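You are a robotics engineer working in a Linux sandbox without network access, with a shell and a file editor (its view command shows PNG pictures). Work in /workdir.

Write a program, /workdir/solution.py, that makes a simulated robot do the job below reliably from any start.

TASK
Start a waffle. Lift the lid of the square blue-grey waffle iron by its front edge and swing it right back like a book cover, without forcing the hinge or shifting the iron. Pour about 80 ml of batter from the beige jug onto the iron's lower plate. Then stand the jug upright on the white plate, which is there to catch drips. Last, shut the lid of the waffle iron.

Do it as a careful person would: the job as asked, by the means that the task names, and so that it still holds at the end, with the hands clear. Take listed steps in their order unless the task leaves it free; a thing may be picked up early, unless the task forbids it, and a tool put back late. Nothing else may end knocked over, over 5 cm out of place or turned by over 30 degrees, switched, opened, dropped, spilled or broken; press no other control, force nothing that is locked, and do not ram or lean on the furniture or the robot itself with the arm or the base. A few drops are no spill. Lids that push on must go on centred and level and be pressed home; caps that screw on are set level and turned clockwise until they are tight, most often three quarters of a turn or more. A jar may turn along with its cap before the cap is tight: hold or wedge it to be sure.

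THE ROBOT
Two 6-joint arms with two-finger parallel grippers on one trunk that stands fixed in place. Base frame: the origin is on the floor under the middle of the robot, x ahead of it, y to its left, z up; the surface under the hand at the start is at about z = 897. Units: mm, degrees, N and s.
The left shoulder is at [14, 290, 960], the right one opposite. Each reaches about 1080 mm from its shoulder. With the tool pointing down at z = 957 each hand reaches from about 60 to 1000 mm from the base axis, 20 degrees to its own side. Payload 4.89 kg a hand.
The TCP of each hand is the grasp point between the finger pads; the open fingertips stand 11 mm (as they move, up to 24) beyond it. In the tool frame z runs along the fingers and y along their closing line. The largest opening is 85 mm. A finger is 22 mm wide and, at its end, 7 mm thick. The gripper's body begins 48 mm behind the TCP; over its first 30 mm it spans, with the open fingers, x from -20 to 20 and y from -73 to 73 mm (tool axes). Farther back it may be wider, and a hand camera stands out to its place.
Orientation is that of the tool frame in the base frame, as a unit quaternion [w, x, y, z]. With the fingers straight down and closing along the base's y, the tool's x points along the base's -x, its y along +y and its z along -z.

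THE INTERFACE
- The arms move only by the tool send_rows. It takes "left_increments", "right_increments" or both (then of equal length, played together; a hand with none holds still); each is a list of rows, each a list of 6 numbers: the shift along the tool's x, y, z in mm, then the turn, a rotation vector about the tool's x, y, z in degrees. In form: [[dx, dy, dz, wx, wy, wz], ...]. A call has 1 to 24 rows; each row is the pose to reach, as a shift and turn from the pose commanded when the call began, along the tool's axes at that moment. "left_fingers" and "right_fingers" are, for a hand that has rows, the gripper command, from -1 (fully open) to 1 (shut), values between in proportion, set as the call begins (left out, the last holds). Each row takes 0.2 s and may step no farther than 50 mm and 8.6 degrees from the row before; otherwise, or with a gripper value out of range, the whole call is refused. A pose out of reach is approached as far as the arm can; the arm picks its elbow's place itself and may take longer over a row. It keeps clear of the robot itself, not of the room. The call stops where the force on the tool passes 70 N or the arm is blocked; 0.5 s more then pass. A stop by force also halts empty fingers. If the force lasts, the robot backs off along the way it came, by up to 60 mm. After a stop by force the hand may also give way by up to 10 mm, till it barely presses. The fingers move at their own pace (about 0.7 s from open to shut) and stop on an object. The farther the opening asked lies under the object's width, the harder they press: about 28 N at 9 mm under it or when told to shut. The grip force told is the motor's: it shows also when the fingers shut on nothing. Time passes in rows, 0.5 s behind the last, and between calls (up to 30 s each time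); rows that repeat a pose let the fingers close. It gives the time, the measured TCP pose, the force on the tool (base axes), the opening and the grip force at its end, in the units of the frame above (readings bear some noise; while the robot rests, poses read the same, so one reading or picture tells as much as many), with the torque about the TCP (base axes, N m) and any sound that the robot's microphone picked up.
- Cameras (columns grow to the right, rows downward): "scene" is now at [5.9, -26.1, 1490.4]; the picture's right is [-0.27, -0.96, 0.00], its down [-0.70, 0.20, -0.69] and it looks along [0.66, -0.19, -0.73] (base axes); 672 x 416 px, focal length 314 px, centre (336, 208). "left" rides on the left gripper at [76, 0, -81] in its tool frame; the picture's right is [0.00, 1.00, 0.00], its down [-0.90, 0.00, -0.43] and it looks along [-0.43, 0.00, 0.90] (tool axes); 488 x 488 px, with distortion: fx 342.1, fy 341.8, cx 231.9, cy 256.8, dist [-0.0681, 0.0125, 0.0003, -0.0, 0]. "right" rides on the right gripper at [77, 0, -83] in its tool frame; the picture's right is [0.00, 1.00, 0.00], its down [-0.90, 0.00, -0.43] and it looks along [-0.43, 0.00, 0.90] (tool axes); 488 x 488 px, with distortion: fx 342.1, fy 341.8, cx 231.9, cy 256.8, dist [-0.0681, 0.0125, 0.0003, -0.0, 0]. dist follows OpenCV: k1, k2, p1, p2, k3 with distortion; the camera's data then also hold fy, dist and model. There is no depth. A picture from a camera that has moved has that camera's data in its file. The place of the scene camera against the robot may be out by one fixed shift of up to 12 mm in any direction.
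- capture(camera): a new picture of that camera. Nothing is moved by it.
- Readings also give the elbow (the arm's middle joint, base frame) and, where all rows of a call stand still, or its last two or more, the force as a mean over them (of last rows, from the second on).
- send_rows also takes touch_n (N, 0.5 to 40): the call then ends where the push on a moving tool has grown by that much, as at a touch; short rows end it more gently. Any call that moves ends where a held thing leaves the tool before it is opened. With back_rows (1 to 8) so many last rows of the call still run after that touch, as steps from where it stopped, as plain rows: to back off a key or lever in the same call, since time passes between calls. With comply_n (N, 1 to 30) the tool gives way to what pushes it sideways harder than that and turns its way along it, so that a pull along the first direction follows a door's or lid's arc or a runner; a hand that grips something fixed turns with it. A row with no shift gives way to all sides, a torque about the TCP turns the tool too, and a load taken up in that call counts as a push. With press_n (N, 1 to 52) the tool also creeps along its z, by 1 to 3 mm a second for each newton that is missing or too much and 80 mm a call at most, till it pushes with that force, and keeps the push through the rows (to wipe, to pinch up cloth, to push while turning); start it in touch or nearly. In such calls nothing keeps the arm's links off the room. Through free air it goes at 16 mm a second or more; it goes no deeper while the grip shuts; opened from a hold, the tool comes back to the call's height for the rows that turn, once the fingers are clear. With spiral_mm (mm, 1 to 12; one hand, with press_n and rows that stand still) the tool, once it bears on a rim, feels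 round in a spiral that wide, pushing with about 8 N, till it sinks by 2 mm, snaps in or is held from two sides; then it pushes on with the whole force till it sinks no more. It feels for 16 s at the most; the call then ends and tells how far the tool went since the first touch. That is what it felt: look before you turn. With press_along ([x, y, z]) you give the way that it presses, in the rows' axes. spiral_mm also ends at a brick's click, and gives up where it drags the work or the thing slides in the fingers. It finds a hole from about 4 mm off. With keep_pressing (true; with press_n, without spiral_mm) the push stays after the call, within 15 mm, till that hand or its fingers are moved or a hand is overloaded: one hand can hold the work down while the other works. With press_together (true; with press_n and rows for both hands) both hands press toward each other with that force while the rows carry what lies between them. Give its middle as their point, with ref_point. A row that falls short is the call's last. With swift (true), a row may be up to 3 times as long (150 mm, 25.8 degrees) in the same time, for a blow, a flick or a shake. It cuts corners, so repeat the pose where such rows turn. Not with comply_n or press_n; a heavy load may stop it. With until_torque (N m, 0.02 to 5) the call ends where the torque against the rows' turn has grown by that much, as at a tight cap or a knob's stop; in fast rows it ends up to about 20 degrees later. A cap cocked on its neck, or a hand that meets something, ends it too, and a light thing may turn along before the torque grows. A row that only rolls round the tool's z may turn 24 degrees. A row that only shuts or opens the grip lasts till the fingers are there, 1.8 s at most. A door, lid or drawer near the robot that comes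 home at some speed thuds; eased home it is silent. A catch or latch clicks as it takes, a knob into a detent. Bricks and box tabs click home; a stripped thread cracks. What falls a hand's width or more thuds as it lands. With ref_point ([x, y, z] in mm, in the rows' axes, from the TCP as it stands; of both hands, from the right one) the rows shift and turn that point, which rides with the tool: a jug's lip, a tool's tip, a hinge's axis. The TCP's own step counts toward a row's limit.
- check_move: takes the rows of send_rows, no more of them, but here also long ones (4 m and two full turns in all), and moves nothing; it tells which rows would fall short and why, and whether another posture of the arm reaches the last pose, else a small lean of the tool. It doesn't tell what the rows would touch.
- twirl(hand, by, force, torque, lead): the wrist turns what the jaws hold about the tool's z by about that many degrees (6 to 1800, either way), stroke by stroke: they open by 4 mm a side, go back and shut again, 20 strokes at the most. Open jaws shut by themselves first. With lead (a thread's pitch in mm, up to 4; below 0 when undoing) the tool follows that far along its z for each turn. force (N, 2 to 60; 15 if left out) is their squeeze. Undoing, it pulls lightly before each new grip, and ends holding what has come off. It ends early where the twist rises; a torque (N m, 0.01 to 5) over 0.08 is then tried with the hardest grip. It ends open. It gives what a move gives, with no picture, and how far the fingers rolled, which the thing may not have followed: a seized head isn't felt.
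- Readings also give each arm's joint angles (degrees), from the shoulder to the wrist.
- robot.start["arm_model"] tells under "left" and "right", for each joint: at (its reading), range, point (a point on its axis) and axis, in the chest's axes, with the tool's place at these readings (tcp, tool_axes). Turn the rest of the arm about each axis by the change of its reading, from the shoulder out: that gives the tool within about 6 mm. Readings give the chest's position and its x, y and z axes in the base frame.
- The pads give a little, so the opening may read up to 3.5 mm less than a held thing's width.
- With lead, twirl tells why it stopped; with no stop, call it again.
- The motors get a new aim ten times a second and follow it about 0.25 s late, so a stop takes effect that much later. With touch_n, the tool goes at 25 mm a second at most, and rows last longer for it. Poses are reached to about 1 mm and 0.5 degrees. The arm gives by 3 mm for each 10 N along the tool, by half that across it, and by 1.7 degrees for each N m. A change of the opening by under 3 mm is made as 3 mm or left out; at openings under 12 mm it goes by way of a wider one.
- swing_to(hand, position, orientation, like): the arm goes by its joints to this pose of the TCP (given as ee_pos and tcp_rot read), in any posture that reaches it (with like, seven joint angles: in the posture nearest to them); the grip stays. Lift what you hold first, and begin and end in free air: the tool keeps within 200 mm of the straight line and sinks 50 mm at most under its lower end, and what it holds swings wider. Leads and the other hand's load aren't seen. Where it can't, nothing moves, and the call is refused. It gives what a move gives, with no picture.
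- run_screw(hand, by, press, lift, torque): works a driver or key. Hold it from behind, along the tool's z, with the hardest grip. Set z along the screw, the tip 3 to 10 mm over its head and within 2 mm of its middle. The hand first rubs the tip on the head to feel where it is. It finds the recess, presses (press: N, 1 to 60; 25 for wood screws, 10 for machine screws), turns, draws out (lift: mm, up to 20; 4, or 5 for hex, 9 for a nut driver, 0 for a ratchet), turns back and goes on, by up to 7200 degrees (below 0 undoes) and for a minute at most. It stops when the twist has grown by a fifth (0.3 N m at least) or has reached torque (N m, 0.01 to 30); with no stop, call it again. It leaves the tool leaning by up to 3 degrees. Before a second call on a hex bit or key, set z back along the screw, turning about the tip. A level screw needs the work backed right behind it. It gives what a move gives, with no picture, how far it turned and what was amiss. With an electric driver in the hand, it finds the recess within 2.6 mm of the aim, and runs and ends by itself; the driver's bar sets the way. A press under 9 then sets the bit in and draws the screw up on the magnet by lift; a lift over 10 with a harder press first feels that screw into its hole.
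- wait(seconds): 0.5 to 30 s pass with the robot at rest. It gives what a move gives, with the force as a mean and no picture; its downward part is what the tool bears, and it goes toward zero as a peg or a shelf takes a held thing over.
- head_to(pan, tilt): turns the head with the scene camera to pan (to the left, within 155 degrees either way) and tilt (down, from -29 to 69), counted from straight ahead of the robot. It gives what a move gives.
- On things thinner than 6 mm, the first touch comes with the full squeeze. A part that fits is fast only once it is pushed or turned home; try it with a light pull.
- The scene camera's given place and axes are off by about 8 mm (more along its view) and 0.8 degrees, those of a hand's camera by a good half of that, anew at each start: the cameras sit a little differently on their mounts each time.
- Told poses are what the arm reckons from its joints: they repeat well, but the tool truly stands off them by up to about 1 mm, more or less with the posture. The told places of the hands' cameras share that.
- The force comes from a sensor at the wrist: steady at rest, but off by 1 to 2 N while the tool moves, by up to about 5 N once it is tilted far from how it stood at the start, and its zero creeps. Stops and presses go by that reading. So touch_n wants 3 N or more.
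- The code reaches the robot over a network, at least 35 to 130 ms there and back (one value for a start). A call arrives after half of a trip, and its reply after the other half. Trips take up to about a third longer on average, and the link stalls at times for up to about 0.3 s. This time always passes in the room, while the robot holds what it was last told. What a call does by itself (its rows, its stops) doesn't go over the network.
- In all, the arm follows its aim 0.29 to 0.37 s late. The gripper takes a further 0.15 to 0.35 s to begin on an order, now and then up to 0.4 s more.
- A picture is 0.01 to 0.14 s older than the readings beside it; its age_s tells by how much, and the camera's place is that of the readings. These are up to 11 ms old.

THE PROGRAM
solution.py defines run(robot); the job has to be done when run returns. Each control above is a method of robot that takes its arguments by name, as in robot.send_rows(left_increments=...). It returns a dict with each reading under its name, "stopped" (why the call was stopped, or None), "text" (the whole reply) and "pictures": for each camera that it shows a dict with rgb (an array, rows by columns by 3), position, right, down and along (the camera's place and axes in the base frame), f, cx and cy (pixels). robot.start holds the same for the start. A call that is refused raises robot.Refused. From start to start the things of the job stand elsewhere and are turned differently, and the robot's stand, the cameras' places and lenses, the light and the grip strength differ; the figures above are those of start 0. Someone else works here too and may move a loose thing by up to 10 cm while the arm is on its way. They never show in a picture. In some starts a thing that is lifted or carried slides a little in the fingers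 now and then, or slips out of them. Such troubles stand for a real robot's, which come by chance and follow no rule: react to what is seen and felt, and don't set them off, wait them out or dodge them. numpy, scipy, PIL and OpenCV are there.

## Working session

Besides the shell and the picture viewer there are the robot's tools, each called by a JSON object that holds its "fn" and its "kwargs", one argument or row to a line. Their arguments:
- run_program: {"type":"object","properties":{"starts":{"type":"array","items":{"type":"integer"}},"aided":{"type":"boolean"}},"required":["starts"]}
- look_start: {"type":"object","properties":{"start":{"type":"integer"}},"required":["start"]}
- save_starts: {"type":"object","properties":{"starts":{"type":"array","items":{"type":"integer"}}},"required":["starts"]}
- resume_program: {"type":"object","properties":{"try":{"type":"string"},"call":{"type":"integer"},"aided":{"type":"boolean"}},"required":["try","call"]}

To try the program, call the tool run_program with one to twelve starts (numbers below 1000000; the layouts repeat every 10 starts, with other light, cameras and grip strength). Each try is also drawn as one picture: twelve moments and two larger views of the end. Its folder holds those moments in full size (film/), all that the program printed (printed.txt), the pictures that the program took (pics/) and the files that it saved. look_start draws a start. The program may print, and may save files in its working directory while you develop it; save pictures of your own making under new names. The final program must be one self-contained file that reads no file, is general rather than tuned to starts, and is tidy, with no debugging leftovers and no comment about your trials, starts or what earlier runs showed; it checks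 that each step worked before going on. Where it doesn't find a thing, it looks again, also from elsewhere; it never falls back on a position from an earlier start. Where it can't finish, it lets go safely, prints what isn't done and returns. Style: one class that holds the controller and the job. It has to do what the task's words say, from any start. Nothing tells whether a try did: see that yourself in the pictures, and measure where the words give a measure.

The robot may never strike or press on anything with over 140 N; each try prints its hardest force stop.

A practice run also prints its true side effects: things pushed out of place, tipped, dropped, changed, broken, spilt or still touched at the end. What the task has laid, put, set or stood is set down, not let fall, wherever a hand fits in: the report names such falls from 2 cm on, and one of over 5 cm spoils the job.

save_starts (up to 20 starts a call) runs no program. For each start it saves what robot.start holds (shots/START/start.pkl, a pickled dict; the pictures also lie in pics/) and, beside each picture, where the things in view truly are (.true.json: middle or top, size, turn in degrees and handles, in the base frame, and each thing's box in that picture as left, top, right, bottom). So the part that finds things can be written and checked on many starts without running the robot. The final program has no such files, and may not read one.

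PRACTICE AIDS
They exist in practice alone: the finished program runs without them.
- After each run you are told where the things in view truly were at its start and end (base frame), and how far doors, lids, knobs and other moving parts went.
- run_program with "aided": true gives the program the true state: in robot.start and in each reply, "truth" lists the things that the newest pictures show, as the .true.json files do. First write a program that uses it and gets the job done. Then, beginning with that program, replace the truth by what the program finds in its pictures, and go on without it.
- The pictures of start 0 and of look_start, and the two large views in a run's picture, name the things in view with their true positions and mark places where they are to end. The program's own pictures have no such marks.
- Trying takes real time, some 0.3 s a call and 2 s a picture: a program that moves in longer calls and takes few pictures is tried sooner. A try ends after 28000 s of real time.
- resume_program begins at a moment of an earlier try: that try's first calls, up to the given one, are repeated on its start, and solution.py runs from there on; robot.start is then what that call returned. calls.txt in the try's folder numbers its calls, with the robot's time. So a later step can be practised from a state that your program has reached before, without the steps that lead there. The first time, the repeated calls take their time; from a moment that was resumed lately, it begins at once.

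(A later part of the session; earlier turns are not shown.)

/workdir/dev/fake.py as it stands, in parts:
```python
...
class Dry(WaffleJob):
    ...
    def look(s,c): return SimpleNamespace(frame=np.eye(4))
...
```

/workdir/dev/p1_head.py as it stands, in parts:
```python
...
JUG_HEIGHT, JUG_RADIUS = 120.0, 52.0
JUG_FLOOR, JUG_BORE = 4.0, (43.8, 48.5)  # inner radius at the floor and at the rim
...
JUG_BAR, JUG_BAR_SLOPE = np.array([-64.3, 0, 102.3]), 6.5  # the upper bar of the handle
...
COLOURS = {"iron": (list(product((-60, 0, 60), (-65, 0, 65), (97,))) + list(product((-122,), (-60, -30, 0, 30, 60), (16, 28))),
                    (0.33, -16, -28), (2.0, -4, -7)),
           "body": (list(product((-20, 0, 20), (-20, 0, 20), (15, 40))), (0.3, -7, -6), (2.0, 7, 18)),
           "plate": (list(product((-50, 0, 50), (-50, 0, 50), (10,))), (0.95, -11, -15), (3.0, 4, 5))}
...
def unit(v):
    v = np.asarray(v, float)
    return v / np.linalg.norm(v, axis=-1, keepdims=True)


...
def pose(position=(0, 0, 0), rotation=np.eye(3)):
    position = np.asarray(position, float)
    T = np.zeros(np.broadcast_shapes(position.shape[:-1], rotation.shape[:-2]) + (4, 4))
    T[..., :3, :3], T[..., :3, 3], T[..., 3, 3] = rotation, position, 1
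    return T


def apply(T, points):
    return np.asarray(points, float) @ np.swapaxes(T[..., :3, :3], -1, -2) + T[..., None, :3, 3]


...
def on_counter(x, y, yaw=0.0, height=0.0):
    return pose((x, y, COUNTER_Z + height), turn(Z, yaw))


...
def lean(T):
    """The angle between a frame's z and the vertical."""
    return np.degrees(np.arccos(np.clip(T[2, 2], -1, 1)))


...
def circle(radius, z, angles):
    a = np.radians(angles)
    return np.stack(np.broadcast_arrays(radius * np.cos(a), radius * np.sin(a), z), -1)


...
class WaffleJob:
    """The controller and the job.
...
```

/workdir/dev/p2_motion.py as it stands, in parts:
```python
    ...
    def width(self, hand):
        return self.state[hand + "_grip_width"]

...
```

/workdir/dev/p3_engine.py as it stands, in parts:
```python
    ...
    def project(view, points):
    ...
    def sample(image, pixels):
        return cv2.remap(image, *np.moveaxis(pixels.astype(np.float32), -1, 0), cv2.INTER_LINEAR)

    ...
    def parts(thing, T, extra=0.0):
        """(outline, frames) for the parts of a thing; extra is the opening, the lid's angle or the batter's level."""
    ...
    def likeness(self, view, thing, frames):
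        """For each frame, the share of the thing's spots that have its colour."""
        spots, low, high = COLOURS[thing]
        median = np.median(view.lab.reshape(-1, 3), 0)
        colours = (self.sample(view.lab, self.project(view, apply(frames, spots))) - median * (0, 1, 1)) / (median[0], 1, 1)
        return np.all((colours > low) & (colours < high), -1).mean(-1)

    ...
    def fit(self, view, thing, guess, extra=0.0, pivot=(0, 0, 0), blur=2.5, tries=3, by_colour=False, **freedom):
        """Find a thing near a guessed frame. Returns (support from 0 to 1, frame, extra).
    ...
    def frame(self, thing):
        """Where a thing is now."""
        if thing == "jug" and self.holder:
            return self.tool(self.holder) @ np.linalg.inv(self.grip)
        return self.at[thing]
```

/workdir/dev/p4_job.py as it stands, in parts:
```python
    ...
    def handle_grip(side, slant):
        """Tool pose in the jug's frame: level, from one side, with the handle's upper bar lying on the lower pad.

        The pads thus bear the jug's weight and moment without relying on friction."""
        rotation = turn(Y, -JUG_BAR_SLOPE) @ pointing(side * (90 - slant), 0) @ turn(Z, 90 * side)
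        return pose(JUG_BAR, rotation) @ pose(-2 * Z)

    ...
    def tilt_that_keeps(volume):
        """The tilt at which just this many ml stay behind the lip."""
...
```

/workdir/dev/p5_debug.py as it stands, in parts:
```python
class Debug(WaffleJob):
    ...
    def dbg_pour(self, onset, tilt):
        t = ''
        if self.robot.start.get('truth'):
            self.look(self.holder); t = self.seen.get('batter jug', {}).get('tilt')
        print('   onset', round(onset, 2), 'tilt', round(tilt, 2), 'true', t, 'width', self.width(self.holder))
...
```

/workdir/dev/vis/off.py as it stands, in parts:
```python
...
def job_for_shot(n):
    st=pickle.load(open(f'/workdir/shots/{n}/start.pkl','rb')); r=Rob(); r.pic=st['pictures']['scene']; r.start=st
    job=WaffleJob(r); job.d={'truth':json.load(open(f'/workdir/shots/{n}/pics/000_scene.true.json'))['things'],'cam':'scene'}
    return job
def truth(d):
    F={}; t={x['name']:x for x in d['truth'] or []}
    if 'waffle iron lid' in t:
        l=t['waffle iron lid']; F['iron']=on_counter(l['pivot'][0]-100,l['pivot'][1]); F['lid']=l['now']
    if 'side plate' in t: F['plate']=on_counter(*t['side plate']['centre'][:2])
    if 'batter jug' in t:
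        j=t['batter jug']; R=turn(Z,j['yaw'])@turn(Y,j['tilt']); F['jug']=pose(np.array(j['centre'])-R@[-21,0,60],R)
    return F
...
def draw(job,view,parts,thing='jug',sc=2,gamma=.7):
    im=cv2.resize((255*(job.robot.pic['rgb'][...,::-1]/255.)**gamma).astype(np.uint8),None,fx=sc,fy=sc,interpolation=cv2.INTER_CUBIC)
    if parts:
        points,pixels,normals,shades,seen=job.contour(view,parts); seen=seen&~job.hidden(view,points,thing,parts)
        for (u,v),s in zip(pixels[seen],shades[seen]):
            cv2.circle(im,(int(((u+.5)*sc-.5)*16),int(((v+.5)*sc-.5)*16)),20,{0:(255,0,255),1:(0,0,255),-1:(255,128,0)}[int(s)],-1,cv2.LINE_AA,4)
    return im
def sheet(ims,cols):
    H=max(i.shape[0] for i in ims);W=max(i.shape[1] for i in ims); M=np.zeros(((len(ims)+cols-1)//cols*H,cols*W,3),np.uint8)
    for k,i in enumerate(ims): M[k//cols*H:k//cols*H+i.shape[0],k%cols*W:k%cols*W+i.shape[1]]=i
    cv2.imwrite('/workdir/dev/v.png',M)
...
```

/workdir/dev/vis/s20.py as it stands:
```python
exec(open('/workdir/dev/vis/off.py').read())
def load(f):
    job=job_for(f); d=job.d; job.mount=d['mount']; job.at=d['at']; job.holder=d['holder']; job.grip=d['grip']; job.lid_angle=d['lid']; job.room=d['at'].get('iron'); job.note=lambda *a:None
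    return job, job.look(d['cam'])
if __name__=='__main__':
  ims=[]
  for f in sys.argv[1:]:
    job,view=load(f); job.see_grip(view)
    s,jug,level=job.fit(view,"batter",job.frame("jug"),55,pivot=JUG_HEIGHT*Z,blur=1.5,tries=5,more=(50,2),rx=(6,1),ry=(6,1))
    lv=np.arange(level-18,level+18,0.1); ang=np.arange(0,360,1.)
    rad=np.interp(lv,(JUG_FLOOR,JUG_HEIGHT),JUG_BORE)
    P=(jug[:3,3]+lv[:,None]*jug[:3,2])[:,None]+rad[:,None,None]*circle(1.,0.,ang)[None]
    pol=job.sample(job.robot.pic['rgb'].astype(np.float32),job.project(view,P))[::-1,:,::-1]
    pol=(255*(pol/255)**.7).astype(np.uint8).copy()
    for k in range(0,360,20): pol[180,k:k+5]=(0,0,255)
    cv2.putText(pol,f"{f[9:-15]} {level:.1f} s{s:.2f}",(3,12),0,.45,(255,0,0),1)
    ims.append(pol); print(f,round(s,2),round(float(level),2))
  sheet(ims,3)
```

View /workdir/dev/v.png

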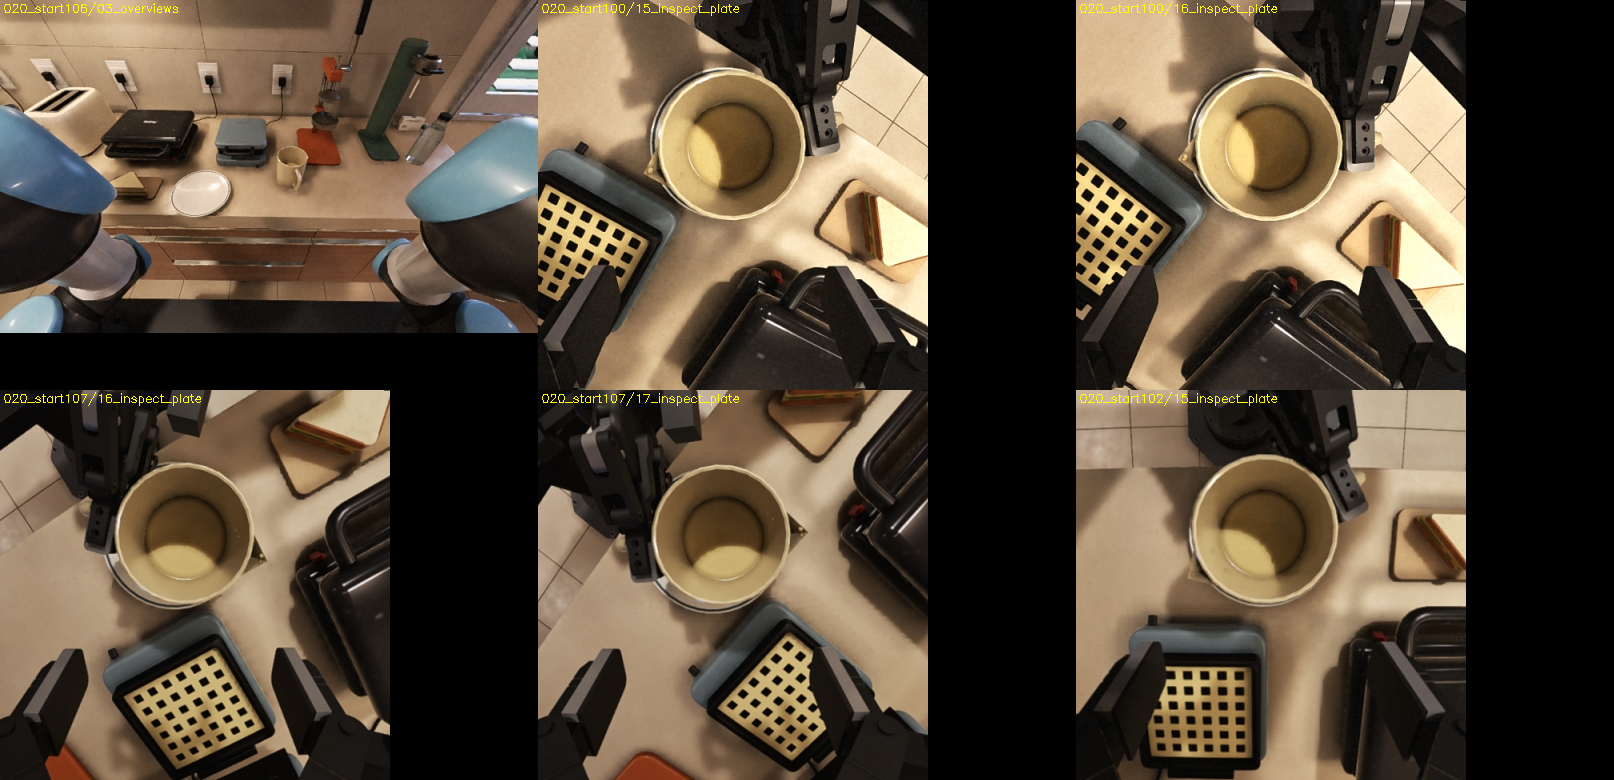

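```bash
cd /workdir; cat > dev/vis/s21.py <<'E'
exec(open('/workdir/dev/vis/s20.py').read().split("if __name__")[0])
def scenes():
    for f in sorted(glob.glob('runs/01[89]*/0[3-6]_overviews.pkl')+glob.glob('runs/02*/0[3-6]_overviews.pkl')):
        job,view=load(f); yield f[5:-14],job,view,truth(job.d)
    for n in range(20):
        job=job_for_shot(n); yield f'shot{n}',job,job.look('scene'),truth(job.d)
if __name__=='__main__':
  for name,job,view,tr in scenes():
    job.at={}; out=name
    med=np.median(view.lab.reshape(-1,3),0)
    for thing in sys.argv[1:]:
        key="body" if thing=="jug" else thing
        if thing not in tr: continue
        s0,T0,_=job.fit(view,key,tr[thing],0,blur=1.5,x=(30,3),y=(30,3))
        c=(job.sample(view.lab,job.project(view,apply(T0[None],COLOURS[key][0])))[0]-med*(0,1,1))/(med[0],1,1)
        s,T,_=job.fit(view,key,on_counter(640,0),0,blur=1.5,tries=6,by_colour=True,x=(250,7),y=(550,7))
        out+=f" | {thing} near {s0:.2f} like {job.likeness(view,key,T0[None])[0]:.2f} col {np.median(c,0)} found {s:.2f} err {(T-tr[thing])[:2,3].round()}"
    print(out,flush=True)
E
python3 dev/vis/s21.py plate
```

```text
018_start0/03 | plate near 0.41 like 1.00 col [ 1.95 -2.86 -4.93] found 0.48 err [4. 3.]
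018_start1/03 | plate near 0.38 like 1.00 col [ 1.89 -3.48 -6.92] found 0.35 err [23. 19.]
018_start3/03 | plate near 0.43 like 1.00 col [ 1.94 -2.63 -6.26] found 0.43 err [21. 12.]
018_start7/03 | plate near 0.65 like 1.00 col [ 1.92 -4.38 -6.22] found 0.64 err [-1. -1.]
019_start0/03 | plate near 0.41 like 1.00 col [ 1.95 -3.04 -4.92] found 0.39 err [6. 4.]
019_start3/03 | plate near 0.46 like 1.00 col [ 1.95 -2.83 -6.19] found 0.44 err [18. 12.]
020_start100/03 | plate near 0.34 like 1.00 col [ 1.84 -2.72 -3.62] found 0.34 err [ 3. -3.]
020_start101/03 | plate near 0.44 like 1.00 col [ 1.97 -2.4  -3.06] found 0.46 err [-3.  5.]
020_start102/03 | plate near 0.55 like 1.00 col [ 1.99 -3.19 -6.23] found 0.54 err [3. 0.]
020_start103/03 | plate near 0.67 like 0.89 col [ 1.77 -3.   -6.95] found 0.66 err [15. -7.]
020_start104/03 | plate near 0.47 like 1.00 col [ 1.97 -2.71 -0.42] found 0.47 err [ 5. -6.]
020_start105/03 | plate near 0.72 like 1.00 col [ 1.82 -3.11 -4.15] found 0.72 err [ -7. -18.]
020_start106/03 | plate near 0.32 like 1.00 col [ 2.03 -2.17 -0.91] found 0.33 err [ 2. 16.]
020_start107/03 | plate near 0.48 like 1.00 col [ 2.12 -2.65 -3.12] found 0.49 err [ 5. 13.]
020_start108/03 | plate near 0.35 like 1.00 col [ 1.93 -2.93 -2.87] found 0.31 err [26.  2.]
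020_start109/03 | plate near 0.32 like 1.00 col [  1.25  -2.41 -13.6 ] found 0.32 err [-5. -1.]
020_start109/04 | plate near 0.43 like 1.00 col [  1.49  -3.2  -11.62] found 0.39 err [-3.  8.]
020_start109/05 | plate near 0.24 like 1.00 col [  1.28  -2.53 -13.08] found 0.26 err [-1. -7.]
020_start109/06 | plate near 0.68 like 1.00 col [ 1.76 -3.22 -8.33] found 0.67 err [-1. -1.]
020_start110/03 | plate near 0.58 like 1.00 col [ 1.95 -3.25 -3.7 ] found 0.58 err [11. -1.]
020_start111/03 | plate near 0.49 like 0.89 col [ 1.82 -3.59 -7.04] found 0.49 err [11.  1.]
shot0 | plate near 0.45 like 1.00 col [ 1.97 -2.78 -2.68] found 0.45 err [5. 5.]
shot1 | plate near 0.41 like 0.89 col [ 1.98 -4.51 -8.68] found 0.40 err [20. 21.]
shot2 | plate near 0.41 like 1.00 col [ 1.65 -1.86 -0.22] found 0.39 err [21. -7.]
shot3 | plate near 0.43 like 1.00 col [ 1.75 -3.03 -4.87] found 0.42 err [18. 12.]
shot4 | plate near 0.41 like 1.00 col [ 1.84 -4.75 -8.15] found 0.39 err [9. 7.]
shot5 | plate near 0.69 like 1.00 col [ 2.11 -3.88 -2.47] found 0.67 err [  8. -14.]
shot6 | plate near 0.48 like 1.00 col [ 1.87 -2.63 -6.6 ] found 0.47 err [ 6. 13.]
shot7 | plate near 0.52 like 1.00 col [ 1.5  -2.62 -4.63] found 0.51 err [ 2. -1.]
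shot8 | plate near 0.67 like 1.00 col [ 1.9  -2.98 -7.67] found 0.67 err [-0.  3.]
shot9 | plate near 0.36 like 1.00 col [ 2.   -4.75 -8.  ] found 0.37 err [-3.  0.]
shot10 | plate near 0.45 like 1.00 col [ 2.01 -2.36  0.44] found 0.45 err [-5. 17.]
shot11 | plate near 0.47 like 0.89 col [ 1.7  -3.08 -8.78] found 0.52 err [-4. -5.]
shot12 | plate near 0.43 like 1.00 col [ 1.44 -3.01 -1.53] found 0.42 err [24. -1.]
shot13 | plate near 0.60 like 1.00 col [ 1.64 -2.53 -2.85] found 0.60 err [0. 8.]
shot14 | plate near 0.61 like 1.00 col [ 2.02 -2.97 -5.39] found 0.57 err [ 0. -0.]
shot15 | plate near 0.52 like 1.00 col [ 1.79 -3.53 -4.23] found 0.52 err [-14.  -4.]
shot16 | plate near 0.52 like 1.00 col [ 1.74 -4.18 -6.94] found 0.54 err [-4.  6.]
shot17 | plate near 0.54 like 1.00 col [ 1.63 -3.08 -3.37] found 0.53 err [ 4. 12.]
shot18 | plate near 0.59 like 1.00 col [ 2.03 -3.02 -2.79] found 0.60 err [-0. -4.]
shot19 | plate near 0.44 like 0.89 col [ 2.14 -3.76 -7.14] found 0.45 err [28.  7.]
```

```bash
cd /workdir; cat > dev/vis/s22.py <<'E'
exec(open('/workdir/dev/vis/s20.py').read().split("if __name__")[0])
ims=[]
for f in sorted(glob.glob('runs/019*/*dbg_pour.pkl')+glob.glob('runs/020*/*dbg_pour.pkl')):
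    job,view=load(f); t0=time.time()
    side=np.sign(job.grip[1,2]); slant=0
    tool=job.tool(job.holder)
    nominal=job.handle_grip(side,0)
    guess=tool@np.linalg.inv(nominal)
    s,jug,_=job.fit(view,"handle",guess,pivot=JUG_BAR,tries=4,x=(6,2),y=(24,2),ry=(9,1.5),z=2,rx=3,rz=10)
    s2,jug2,_=job.fit(view,"jug",jug,pivot=(-86,0,70),tries=3,x=1,y=2,ry=1,z=1,rx=2,rz=(14,2))
    dt=time.time()-t0
    j=[t for t in job.d['truth'] if t['name']=='batter jug'][0]
    out=f"{f[5:-13]} w {job.width(job.holder)} "
    for ss,J in ((s,jug),(s2,jug2)):
        D=np.linalg.inv(guess)@J; e=Rotation.from_matrix(D[:3,:3]).as_euler('xyz',degrees=True)
        out+=f"| {ss:.2f} bar {(apply(D,[JUG_BAR])[0]-JUG_BAR).round(1)} rot {e.round(1)} tilt {lean(J):.1f} cerr {((apply(J,[(-21,0,60)])[0]-j['centre'])@J[:3,:3]).round(1)}"
    print(out,'true',j['tilt'],round(dt,2),flush=True)
    if any(k in f for k in sys.argv[1:]): ims.append(draw(job,view,job.parts('jug',jug2),'jug',sc=1.3)[300:])
if ims: sheet(ims,2)
E
python3 dev/vis/s22.py start109 start107 start105
```

```text
019_start0/12 w 11.2 | 0.65 bar [-0.3 -5.2  0.2] rot [-0.1 -0.3  0.4] tilt 59.8 cerr [-0.3 -1.8 -0.6]| 0.65 bar [-0.3 -6.5  0.2] rot [ 0.  -0.3 -2.8] tilt 59.9 cerr [-0.1 -5.4 -0.6] true 58 0.25
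019_start0/21 w 11.7 | 0.59 bar [-4.5 -9.2  0.5] rot [-0.5 -1.5  0.6] tilt 58.7 cerr [ -3.3 -14.8   0.6]| 0.63 bar [-5.  -5.7  0.4] rot [-1.  -1.6  9.7] tilt 58.5 cerr [-4.8 -3.9  0.7] true 59 0.24
019_start0/25 w 11.2 | 0.66 bar [ -1.8 -10.2  -0.1] rot [-0.2 -2.1  0.7] tilt 64.3 cerr [ 0.3 -7.3  0.2]| 0.68 bar [-2.2 -7.   0.4] rot [-0.8 -2.3  9.1] tilt 64.1 cerr [-0.1  2.   0.8] true 65 0.22
019_start0/29 w 11.2 | 0.65 bar [ -2.  -10.6   0.1] rot [-0.2 -2.4  0.8] tilt 65.0 cerr [-0.  -8.   0.8]| 0.68 bar [-2.4 -7.2  0.6] rot [-0.9 -2.4  9.2] tilt 64.9 cerr [-0.5  1.6  1.4] true 66 0.25
019_start3/13 w 11.7 | 0.68 bar [-0.4  0.9 -0.7] rot [ 1.3 -1.6  3.1] tilt 55.5 cerr [ 0.1  3.6 -0.9]| 0.60 bar [-0.4  1.3 -0.8] rot [ 1.3 -1.6  4. ] tilt 55.4 cerr [ 0.2  4.7 -0.9] true 55 0.26
019_start3/17 w 11.2 | 0.67 bar [-0.9 -5.1 -0.2] rot [ 1.4 -1.9 -0.9] tilt 59.8 cerr [ 0.3 -3.5  0.5]| 0.66 bar [-1.  -3.6 -0.8] rot [ 0.8 -1.7  3.3] tilt 60.1 cerr [-0.1  0.9 -0.4] true 60 0.26
019_start3/21 w 11.2 | 0.68 bar [-0.8 -8.  -0.2] rot [ 1.1 -1.2  3.8] tilt 62.5 cerr [-0.6 -0.9 -0.2]| 0.68 bar [-0.9 -9.7  0.3] rot [ 1.9 -1.4  0.3] tilt 62.1 cerr [-0.4 -4.8  0.6] true 62 0.24
020_start100/11 w 12.9 | 0.66 bar [-2.  -2.3  1.4] rot [ 0.8 -0.4  4.2] tilt 60.0 cerr [-2.1  0.6  1.5]| 0.62 bar [-2.  -3.2  1.5] rot [ 1.1 -0.5  2.2] tilt 59.9 cerr [-2.2 -1.6  1.7] true 61 0.26
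020_start100/13 w 12.9 | 0.64 bar [-2.5 -1.8  1.6] rot [ 0.7 -0.7  4.5] tilt 62.6 cerr [-1.9  1.6  2. ]| 0.56 bar [-3.4  1.8  1.9] rot [ 0.5 -1.2 14.6] tilt 62.3 cerr [-0.6 13.2  2.5] true 64 0.28
020_start101/13 w 12.0 | 0.60 bar [ 1.6  4.  -0.5] rot [-0.9 -0.9  0.4] tilt 61.2 cerr [ 2.1  2.6 -1.5]| 0.54 bar [ 1.7  3.6 -0.5] rot [-0.7 -0.9 -0.9] tilt 61.2 cerr [ 2.2  1.4 -1.4] true 61 0.31
020_start101/15 w 12.0 | 0.61 bar [-0.8  0.2  1. ] rot [ 0.1 -1.6  0.9] tilt 63.9 cerr [0.1 0.5 1.1]| 0.53 bar [-1.  -1.   1.3] rot [ 0.7 -1.8 -1.6] tilt 63.7 cerr [ 0.1 -2.1  1.5] true 64 0.27
020_start102/11 w 12.2 | 0.70 bar [-0.  -1.1  0.1] rot [ 0.6 -0.7 -4.2] tilt 59.7 cerr [-0.4 -2.5  0. ]| 0.62 bar [-0.5  4.  -0.6] rot [-0.1 -0.8  9.3] tilt 59.6 cerr [ 0.5 12.4 -0.6] true 60 0.26
020_start102/13 w 12.2 | 0.69 bar [0.7 0.6 0. ] rot [ 0.2 -0.5 -3.2] tilt 64.2 cerr [ 0.9 -0.4 -0.6]| 0.62 bar [ 0.4  5.7 -0.7] rot [-0.5 -0.5  9.4] tilt 64.1 cerr [ 2.3 13.4 -1.2] true 64 0.27
020_start103/12 w 12.2 | 0.66 bar [-1.6 -3.7  1.6] rot [ 0.9 -1.5  1.6] tilt 61.9 cerr [-1.6 -0.   1.6]| 0.63 bar [-1.7 -3.9  1.6] rot [ 1.  -1.6  1.5] tilt 61.8 cerr [-1.6 -0.2  1.7] true 63 0.26
020_start103/14 w 11.9 | 0.68 bar [-1.4 -3.5  1.8] rot [ 1.  -1.7  1.1] tilt 66.0 cerr [-1.5 -0.1  1.5]| 0.66 bar [-1.6 -3.5  2.1] rot [ 0.6 -1.7  1.6] tilt 66.1 cerr [-1.7  0.   1.8] true 67 0.26
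020_start104/11 w 12.0 | 0.58 bar [-1.9  1.9  1.9] rot [-1.  -1.4 -0.9] tilt 62.4 cerr [-1.  -0.1  1. ]| 0.59 bar [-2.1  2.4  2. ] rot [-1.2 -1.6 -0.3] tilt 62.3 cerr [-1.1  0.8  1.2] true 63 0.28
020_start104/13 w 12.0 | 0.55 bar [-2.3  2.5  1.9] rot [-1.1 -1.8 -0.4] tilt 65.2 cerr [-1.6  1.1  1.8]| 0.53 bar [-2.4  2.6  1.9] rot [-1.1 -1.8 -0.7] tilt 65.1 cerr [-1.7  0.9  1.9] true 66 0.27
020_start105/11 w 12.9 | 0.69 bar [ 1.1 -2.2  1.7] rot [0.1 1.1 8.9] tilt 56.1 cerr [-0.9  0.3  1. ]| 0.65 bar [ 1.1 -2.3  1.7] rot [0.1 1.2 8.5] tilt 56.2 cerr [-1.  -0.   0.9] true 56 0.24
020_start105/13 w 12.9 | 0.69 bar [ 0.8 -2.3  1.7] rot [-0.1  0.8  8.2] tilt 59.3 cerr [-0.9 -0.8  0.8]| 0.64 bar [ 0.7 -2.   1.8] rot [-0.3  0.8  8.6] tilt 59.3 cerr [-1.  -0.2  0.9] true 59 0.23
020_start107/12 w 12.0 | 0.73 bar [-1.1 -0.1  0.6] rot [-0.4 -1.2  1.8] tilt 60.0 cerr [-0.4  1.3  0.7]| 0.71 bar [-1.  -0.7  0.6] rot [-0.  -1.1  0.8] tilt 60.1 cerr [-0.5  0.2  0.5] true 60 0.24
020_start107/14 w 11.2 | 0.68 bar [-2.9  8.8  1.5] rot [-1.  -1.5 -3.9] tilt 64.3 cerr [-1.5 -0.6  2.1]| 0.64 bar [-3.1 10.2  1.7] rot [-1.7 -1.6 -1.7] tilt 64.2 cerr [-1.6  2.   2.5] true 64 0.24
020_start108/11 w 12.3 | 0.69 bar [-1.2  4.4  1.6] rot [-0.1 -0.5  0.9] tilt 60.8 cerr [-1.7  1.5  2. ]| 0.66 bar [-1.4  3.1  2. ] rot [ 0.6 -0.8 -1.4] tilt 60.5 cerr [-1.8 -1.2  2.5] true 61 0.26
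020_start108/13 w 12.3 | 0.66 bar [-0.9  4.   1.7] rot [-0.  -0.7  0.7] tilt 64.6 cerr [-1.9  1.5  1.6]| 0.69 bar [-1.   2.9  2. ] rot [ 0.6 -0.8 -1.4] tilt 64.5 cerr [-1.9 -0.8  2. ] true 65 0.3
020_start109/14 w 11.2 | 0.67 bar [-1.5 -0.9  0.1] rot [ 0.3 -1.9  3.3] tilt 60.1 cerr [-0.4  2.5  0.6]| 0.65 bar [-1.5 -1.7  0.2] rot [ 0.6 -1.8  1.4] tilt 60.1 cerr [-0.5  0.4  0.7] true 60 0.28
020_start109/16 w 14.0 | 0.63 bar [ -0.4 -13.2   0.8] rot [ 1.7 -1.3  4.1] tilt 58.4 cerr [ 0.8 -0.6  0.4]| 0.66 bar [ -0.5 -13.4   0.8] rot [ 1.8 -1.3  4.2] tilt 58.4 cerr [ 0.7 -0.6  0.4] true 58 0.26
020_start109/18 w 13.5 | 0.56 bar [  2.4 -21.4  -0.9] rot [-1.8  0.6 -3.6] tilt 63.2 cerr [  1.2 -15.2  -3.5]| 0.53 bar [  2.5 -19.5  -1.5] rot [-2.4  0.9  0.8] tilt 63.4 cerr [  0.2 -10.4  -4.4] true 60 0.25
020_start109/20 w 13.3 | 0.70 bar [  0.6 -20.2   1.5] rot [-0.4 -1.7  9.9] tilt 62.1 cerr [-0.2 -2.2  1.4]| 0.69 bar [  0.4 -19.3   1.2] rot [-0.8 -1.3 12.3] tilt 62.4 cerr [-0.5  0.3  0.8] true 63 0.26
020_start110/11 w 12.4 | 0.67 bar [ 1.3  0.7 -0.4] rot [ 0.6  0.4 -3.6] tilt 60.2 cerr [ 0.4 -0.4 -0.5]| 0.63 bar [ 1.1 -1.1 -0.2] rot [ 1.3  0.2 -8.1] tilt 59.8 cerr [ 0.8 -5.1 -0. ] true 60 0.31
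020_start110/13 w 12.4 | 0.64 bar [-2.7 -1.3  0.5] rot [ 0.7 -1.1  3.5] tilt 61.6 cerr [-2.3  2.7  0.6]| 0.65 bar [-3.  -2.7  0.7] rot [ 1.3 -1.4  0.8] tilt 61.2 cerr [-2.4 -0.5  1.1] true 62 0.25
020_start110/15 w 12.0 | 0.66 bar [-2.4 -1.4  0.2] rot [ 0.8 -1.4  2.3] tilt 63.2 cerr [-1.9  1.4  0.5]| 0.66 bar [-2.8 -2.4  0.4] rot [ 1.1 -1.7  0.7] tilt 63.0 cerr [-2.1 -0.7  0.9] true 64 0.23
020_start111/11 w 12.4 | 0.63 bar [0.3 1.2 0.3] rot [ 0.3 -1.5  1.8] tilt 57.8 cerr [0.2 1.9 0.2]| 0.62 bar [0.2 0.5 0.4] rot [ 0.7 -1.6  0.7] tilt 57.7 cerr [0.2 0.6 0.4] true 59 0.26
020_start111/13 w 11.2 | 0.72 bar [-0.5 -0.9  0.5] rot [-0.6 -1.   4.7] tilt 63.3 cerr [ 1.   3.8 -0.6]| 0.65 bar [-0.4  0.4  0.2] rot [-1.3 -0.7  7.1] tilt 63.5 cerr [ 1.2  6.4 -1. ] true 63 0.29
```

View /workdir/dev/v.png

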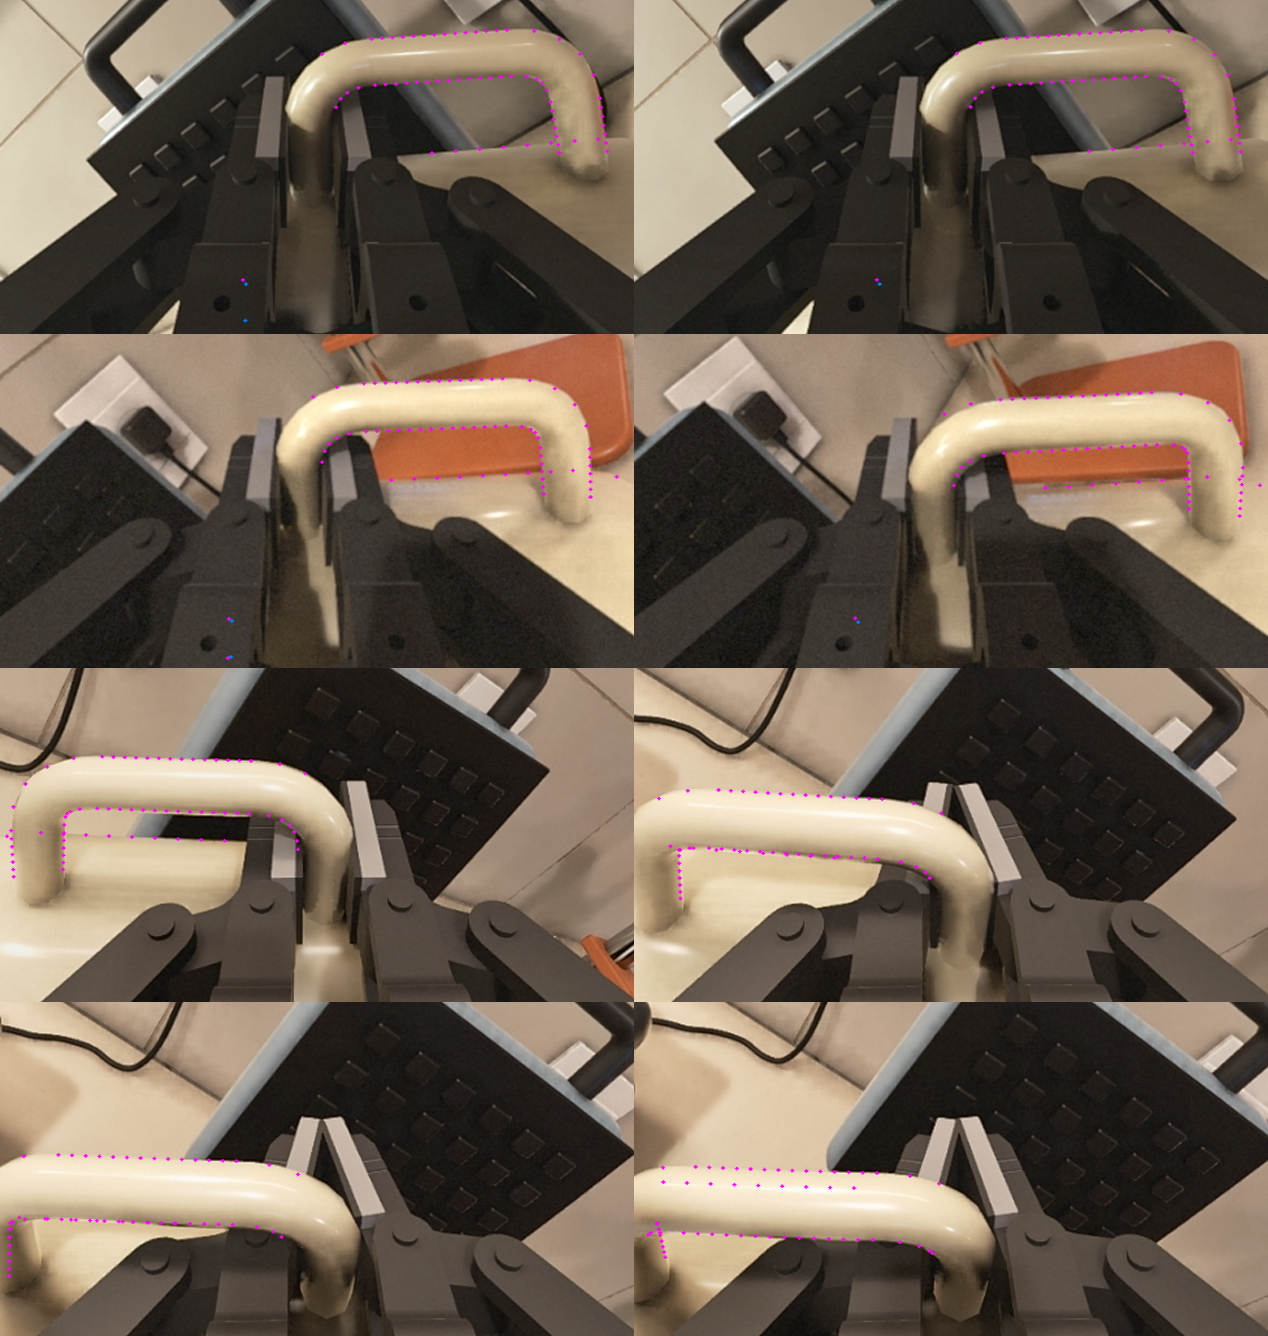

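```bash
cd /workdir; cat > dev/vis/s23.py <<'E'
exec(open('/workdir/dev/vis/s20.py').read().split("if __name__")[0])
import re
def shore(self,view,jug,sigma=0.8,cap=0.12,wide=8,floor=4):
    """jug: upright frame under the rim's centre"""
    bright=np.log(cv2.GaussianBlur(view.lab[...,0],(0,0),sigma)+floor)
    gx,gy=(cv2.Sobel(bright,cv2.CV_32F,dx,1-dx,scale=1/8) for dx in (1,0))
    out=circle(1.0,0.0,np.arange(0,360,2.))
    best=np.array([0,0,55.]);
    for span,step,lspan,lstep in ((9,0.75,48,1.5),(1.2,0.15,5,0.25)):
        g=np.stack(np.meshgrid(*[np.arange(-s,s+1e-6,d) for s,d in ((span,step),(span,step),(lspan,lstep))]),-1).reshape(-1,3)+best
        sc=[]
        for b in np.array_split(g,len(g)//4000+1):
            c=self.project(view,jug[:3,3]+b)
            px=self.project(view,(jug[:3,3]+b)[:,None]+np.interp(b[:,2],(JUG_FLOOR,JUG_HEIGHT),JUG_BORE)[:,None,None]*out[::(4 if span>5 else 1)])
            n=unit(px-c[:,None]); r=self.sample(gx,px)*n[...,0]+self.sample(gy,px)*n[...,1]
            sc.append(np.tanh(r/cap).mean(1))
        sc=np.concatenate(sc); best=g[sc.argmax()]
    return sc.max(),best
def keeps(t):
    v=np.linspace(50,350,61); return np.interp(-t,[-WaffleJob.tilt_that_keeps(x) for x in v],v)
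if __name__=='__main__':
  rows=[]
  for r in sorted(glob.glob('runs/019*')+glob.glob('runs/020*')):
    txt=open(r+'/printed.txt').read()
    tl=re.findall(r'tilt ([\d.]+) true (\d+) width ([\d.]+)',txt); k=0; prev=None
    for f in sorted(glob.glob(r+'/*.pkl')):
        if 'dbg_pour' in f: prev=tl[k]; k+=1
        if 'read_level' not in f: continue
        job,view=load(f); _,jug,_=job.fit(view,"body",job.frame("jug"),tries=5,x=(10,2),y=(36,2),z=(4,2))
        top=apply(jug,[JUG_HEIGHT*Z])[0]; up=pose(top-JUG_HEIGHT*Z)
        s,J,level=job.fit(view,"batter",up,55,pivot=JUG_HEIGHT*Z,blur=1.5,tries=5,more=(50,2),rx=(6,1),ry=(6,1))
        t0=time.time(); res=[shore(job,view,up,cap=c) for c in (0.03,0.08,0.25)]
        print(f[5:-15],f"old {s:.2f} {level:.1f} |",' | '.join(f"{s:.2f} {b.round(1)}" for s,b in res),prev,round((time.time()-t0)/3,2),flush=True)
        rows.append((r,[level]+[b[2] for s,b in res],prev)); prev=None
  pickle.dump(rows,open('/tmp/lev.pkl','wb'))
E
python3 dev/vis/s23.py
```

```text
019_start0/09 old 0.77 37.7 | 1.00 [ 1.8 -0.  37.2] | 0.97 [ 1.6 -0.5 36.8] | 0.66 [ 1.5 -0.5 36.8] None 0.41
019_start0/13 old 0.58 37.5 | 0.90 [ 3.9 -1.2 43.5] | 0.76 [ 3.4  1.5 36.2] | 0.49 [ 3.6  1.  36.5] ('60.21', '58', '11.2') 0.5
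019_start0/18 old 0.62 38.2 | 0.91 [ 0.4 -0.8 41.8] | 0.74 [-0.  -0.3 40.2] | 0.46 [-0.9  0.9 36.5] None 0.46
019_start0/22 old 0.69 37.1 | 1.00 [ 1.2 -2.1 37.5] | 0.97 [ 1.  -2.  37.2] | 0.69 [ 0.7 -1.8 36.8] ('60.11', '59', '11.7') 0.38
019_start0/26 old 0.66 26.7 | 0.87 [ 0.7 -4.1 33.2] | 0.84 [ 0.4 -1.4 24.8] | 0.55 [ 0.6 -1.5 25.2] ('66.3', '65', '11.2') 0.46
019_start0/30 old 0.66 24.9 | 0.87 [ 0.4 -0.5 24.5] | 0.85 [ 0.9 -0.9 23. ] | 0.56 [ 1.  -1.2 23.2] ('67.2', '66', '11.2') 0.43
019_start3/10 old 0.50 44.5 | 0.86 [ 1.9 -0.5 49.8] | 0.64 [ 2.1  0.6 47.2] | 0.35 [ 1.5  0.6 46.2] None 0.38
019_start3/14 old 0.50 43.2 | 0.83 [ 3.  -1.4 48.8] | 0.62 [ 2.8 -1.1 48.5] | 0.32 [ 0.7 -0.5 41.2] ('56.78', '55', '11.7') 0.45
019_start3/18 old 0.52 35.4 | 0.84 [ 4.  -2.  41.8] | 0.64 [ 3.6 -1.7 40.5] | 0.34 [ 1.5 -1.1 33.5] ('62.05', '60', '11.2') 0.44
019_start3/22 old 0.52 31.8 | 0.85 [ 4.2 -2.3 38. ] | 0.65 [ 3.9 -2.  36.8] | 0.37 [ 1.9 -1.1 29.8] ('63.69', '62', '11.2') 0.41
020_start100/09 old 0.80 39.6 | 1.00 [-0.9  1.3 39. ] | 0.97 [-1.2  1.5 38.8] | 0.68 [-1.2  1.5 38.8] None 0.39
020_start100/12 old 0.76 33.6 | 1.00 [-1.4  1.3 32.5] | 0.99 [-1.4  1.3 32.5] | 0.76 [-1.5  1.3 32.8] ('61.67', '61', '12.9') 0.38
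020_start100/14 old 0.78 27.8 | 1.00 [-1.4  1.9 27.8] | 0.99 [-1.4  1.8 27.5] | 0.82 [-1.5  1.8 27.2] ('65.16', '64', '12.9') 0.39
020_start101/11 old 0.50 40.0 | 0.87 [ 0.7 -1.5 43.5] | 0.69 [ 0.6 -1.2 43. ] | 0.38 [ 0.1 -1.1 42.2] None 0.43
020_start101/14 old 0.49 34.1 | 0.86 [ 0.9 -1.8 38.8] | 0.69 [ 0.9 -1.7 37.5] | 0.39 [ 0.6 -1.4 36.5] ('61.47', '61', '12.0') 0.41
020_start101/16 old 0.53 28.1 | 0.85 [ 2.8 -3.6 33.5] | 0.67 [ 2.8 -2.7 32. ] | 0.38 [ 1.2 -1.4 25.8] ('65.01', '64', '12.0') 0.46
020_start102/09 old 0.50 41.5 | 0.88 [ 2.1 -0.3 47.2] | 0.69 [ 1.8 -0.5 45.2] | 0.36 [ 1.3 -0.2 43.8] None 0.41
020_start102/12 old 0.52 36.1 | 0.85 [ 2.2 -1.2 43. ] | 0.66 [ 2.2 -1.2 41.2] | 0.38 [-0.  -0.3 33.8] ('60.65', '60', '12.2') 0.43
020_start102/14 old 0.54 29.9 | 0.85 [ 2.5 -1.2 36.5] | 0.67 [ 2.2 -1.4 34.2] | 0.40 [ 0.1 -0.3 27.5] ('64.31', '64', '12.2') 0.41
020_start103/10 old 0.54 37.4 | 0.85 [ 1.3 -0.6 41.8] | 0.66 [ 1.6  0.4 40. ] | 0.36 [ 1.2  0.7 39. ] None 0.4
020_start103/13 old 0.57 31.5 | 0.83 [ 1.3 -1.1 36.8] | 0.68 [ 1.  -0.8 34.5] | 0.38 [ 0.6 -0.5 33. ] ('62.83', '63', '12.2') 0.4
020_start103/15 old 0.57 24.6 | 0.84 [ 1.2 -1.4 28.5] | 0.70 [ 1.  -0.9 27.5] | 0.42 [ 0.1 -0.2 24.2] ('66.55', '67', '11.9') 0.43
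020_start104/09 old 0.50 37.2 | 0.88 [ 1.2 -1.1 41. ] | 0.70 [ 1.  -1.2 40. ] | 0.37 [ 0.9 -0.9 39.2] None 0.42
020_start104/12 old 0.50 30.5 | 0.90 [ 1.  -1.4 34.5] | 0.72 [ 0.9 -1.2 34. ] | 0.40 [-0.6 -0.  28.2] ('62.93', '63', '12.0') 0.4
020_start104/14 old 0.58 25.4 | 0.88 [ 1.2 -0.3 28.2] | 0.73 [ 1. -0. 28.] | 0.45 [-0.6  1.2 22.8] ('66.22', '66', '12.0') 0.37
020_start105/09 old 0.46 48.8 | 0.88 [ 1.  -2.3 53.2] | 0.68 [ 1.  -2.3 52.2] | 0.35 [ 0.7 -2.1 51.5] None 0.41
020_start105/12 old 0.51 42.7 | 0.86 [ 1.5 -2.3 47. ] | 0.68 [ 1.2 -2.4 46.2] | 0.40 [ 0.9 -2.  45. ] ('57.1', '56', '12.9') 0.39
020_start105/14 old 0.52 36.8 | 0.86 [ 0.7 -2.6 40.8] | 0.69 [ 0.4 -2.4 40. ] | 0.41 [-1.  -1.1 34.8] ('60.13', '59', '12.9') 0.39
020_start107/10 old 0.49 41.7 | 0.88 [ 1.  -0.6 52.2] | 0.65 [ 1.3 -0.8 50. ] | 0.35 [ 1.2 -0.2 48. ] None 0.41
020_start107/13 old 0.51 36.4 | 0.86 [ 3.6 -1.1 41.8] | 0.69 [ 3.3 -0.8 40.2] | 0.39 [ 2.7 -0.8 38.2] ('60.57', '60', '12.0') 0.43
020_start107/15 old 0.54 29.0 | 0.86 [ 4.6 -2.6 35. ] | 0.67 [ 4.3 -2.1 32.8] | 0.39 [ 2.8 -0.8 26.5] ('64.3', '64', '11.2') 0.39
020_start108/09 old 0.52 39.7 | 0.89 [ 1.6 -0.8 45. ] | 0.67 [ 1.8  0.3 42.5] | 0.34 [ 1.3  0.4 41.5] None 0.4
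020_start108/12 old 0.55 34.0 | 0.90 [ 1.  -1.1 38.2] | 0.72 [ 0.9 -0.6 37.5] | 0.40 [ 0.3 -0.3 36. ] ('61.62', '61', '12.3') 0.41
020_start108/14 old 0.60 27.5 | 0.85 [ 1.8 -0.3 32. ] | 0.69 [ 1.2 -0.2 30.2] | 0.43 [-0.3  0.9 25.2] ('65.3', '65', '12.3') 0.4
020_start109/12 old 0.54 42.3 | 0.87 [ 2.1 -3.6 47.5] | 0.68 [ 2.1 -2.9 45.2] | 0.39 [ 1.6 -2.6 44. ] None 0.41
020_start109/15 old 0.54 36.1 | 0.84 [ 2.5 -3.  40.8] | 0.69 [ 2.1 -2.7 39. ] | 0.41 [ 1.8 -2.1 37.5] ('60.27', '60', '11.2') 0.42
020_start109/17 old 0.58 35.8 | 0.85 [ 5.5  0.6 41.8] | 0.70 [ 4.8  0.3 38.8] | 0.45 [ 3.7  1.6 34. ] ('63.54', '58', '14.0') 0.4
020_start109/19 old 0.62 35.2 | 0.86 [ 0.6  1.5 40. ] | 0.72 [-0.   1.5 37.8] | 0.47 [-1.2  2.7 33. ] ('65.04', '60', '13.5') 0.4
020_start109/21 old 0.62 30.5 | 0.85 [ 1.2  3.6 35.5] | 0.73 [ 0.6  3.7 34. ] | 0.52 [-0.8  5.2 29. ] ('66.54', '63', '13.3') 0.44
020_start110/09 old 0.78 42.4 | 1.00 [ 0.9  0.1 41. ] | 0.97 [ 0.9  0.4 41.5] | 0.69 [ 0.7  0.4 41.5] None 0.41
020_start110/12 old 0.70 35.5 | 1.00 [ 0.4  0.4 35. ] | 0.99 [ 0.4  0.4 35.2] | 0.78 [ 0.3  0.4 35.2] ('60.21', '60', '12.4') 0.42
020_start110/14 old 0.75 31.4 | 1.00 [ 1.2  0.3 30.2] | 0.99 [ 1.2  0.3 30.5] | 0.77 [ 1.   0.3 30.5] ('63.09', '62', '12.4') 0.4
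020_start110/16 old 0.78 28.9 | 1.00 [ 1.3 -0.  27.5] | 0.99 [ 1.3 -0.  27.8] | 0.77 [ 1.2 -0.  27.8] ('63.89', '64', '12.0') 0.43
020_start111/09 old 0.51 44.1 | 0.85 [ 1.6 -0.8 48. ] | 0.65 [ 1.6 -0.2 47. ] | 0.34 [ 1.2 -0.2 46.5] None 0.4
020_start111/12 old 0.52 38.6 | 0.85 [ 1.6 -1.4 43. ] | 0.67 [ 1.5 -0.8 42. ] | 0.37 [ 1.2 -0.6 40.8] ('59.36', '59', '12.4') 0.41
020_start111/14 old 0.46 27.9 | 0.83 [ 4.4 -3.3 37. ] | 0.66 [ 4.2 -2.9 35.8] | 0.36 [ 3.7 -2.6 34. ] ('62.84', '63', '11.2') 0.42
```

```bash
cd /workdir; cat > dev/vis/s24.py <<'E'
exec(open('/workdir/dev/vis/s20.py').read().split("if __name__")[0])
ims=[]
for f in sys.argv[1:]:
    job,view=load(f); _,jug,_=job.fit(view,"body",job.frame("jug"),tries=5,x=(10,2),y=(36,2),z=(4,2))
    s,jug,level=job.fit(view,"batter",jug,55,pivot=JUG_HEIGHT*Z,blur=1.5,tries=5,more=(50,2),rx=(6,1),ry=(6,1))
    c=jug[:3,3]+level*jug[:3,2]; r0=np.interp(level,(JUG_FLOOR,JUG_HEIGHT),JUG_BORE)
    rad=r0+np.arange(-8,8,0.1); ang=np.arange(0,360,0.6)
    P=c+rad[:,None,None]*circle(1.,0.,ang)[None]
    pol=cv2.remap(job.robot.pic['rgb'].astype(np.float32),*np.moveaxis(job.project(view,P).astype(np.float32),-1,0),cv2.INTER_CUBIC)[::-1,:,::-1]
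    pol=cv2.GaussianBlur(pol,(0,0),sigmaX=3,sigmaY=0.1)
    n=np.log(pol+3); n=n-n.mean(0,keepdims=True); n=n/ (n.std((0,2),keepdims=True)+0.01)
    n=np.clip(128+60*n,0,255).astype(np.uint8).copy()
    for k in range(0,600,30): n[80,k:k+5]=(0,0,255)
    cv2.putText(n,f"{f[9:-15]} {level:.1f}",(3,12),0,.45,(255,0,0),1)
    ims.append(np.vstack([np.clip(pol,0,255).astype(np.uint8)[30:130:2],n]))
sheet(ims,2)
E
python3 dev/vis/s24.py runs/020_start111/12_read_level.pkl runs/020_start111/14_read_level.pkl runs/020_start102/09_read_level.pkl runs/020_start104/14_read_level.pkl runs/020_start107/10_read_level.pkl runs/020_start105/12_read_level.pkl runs/020_start110/12_read_level.pkl runs/019_start0/26_read_level.pkl
```

```text
(no output)
```

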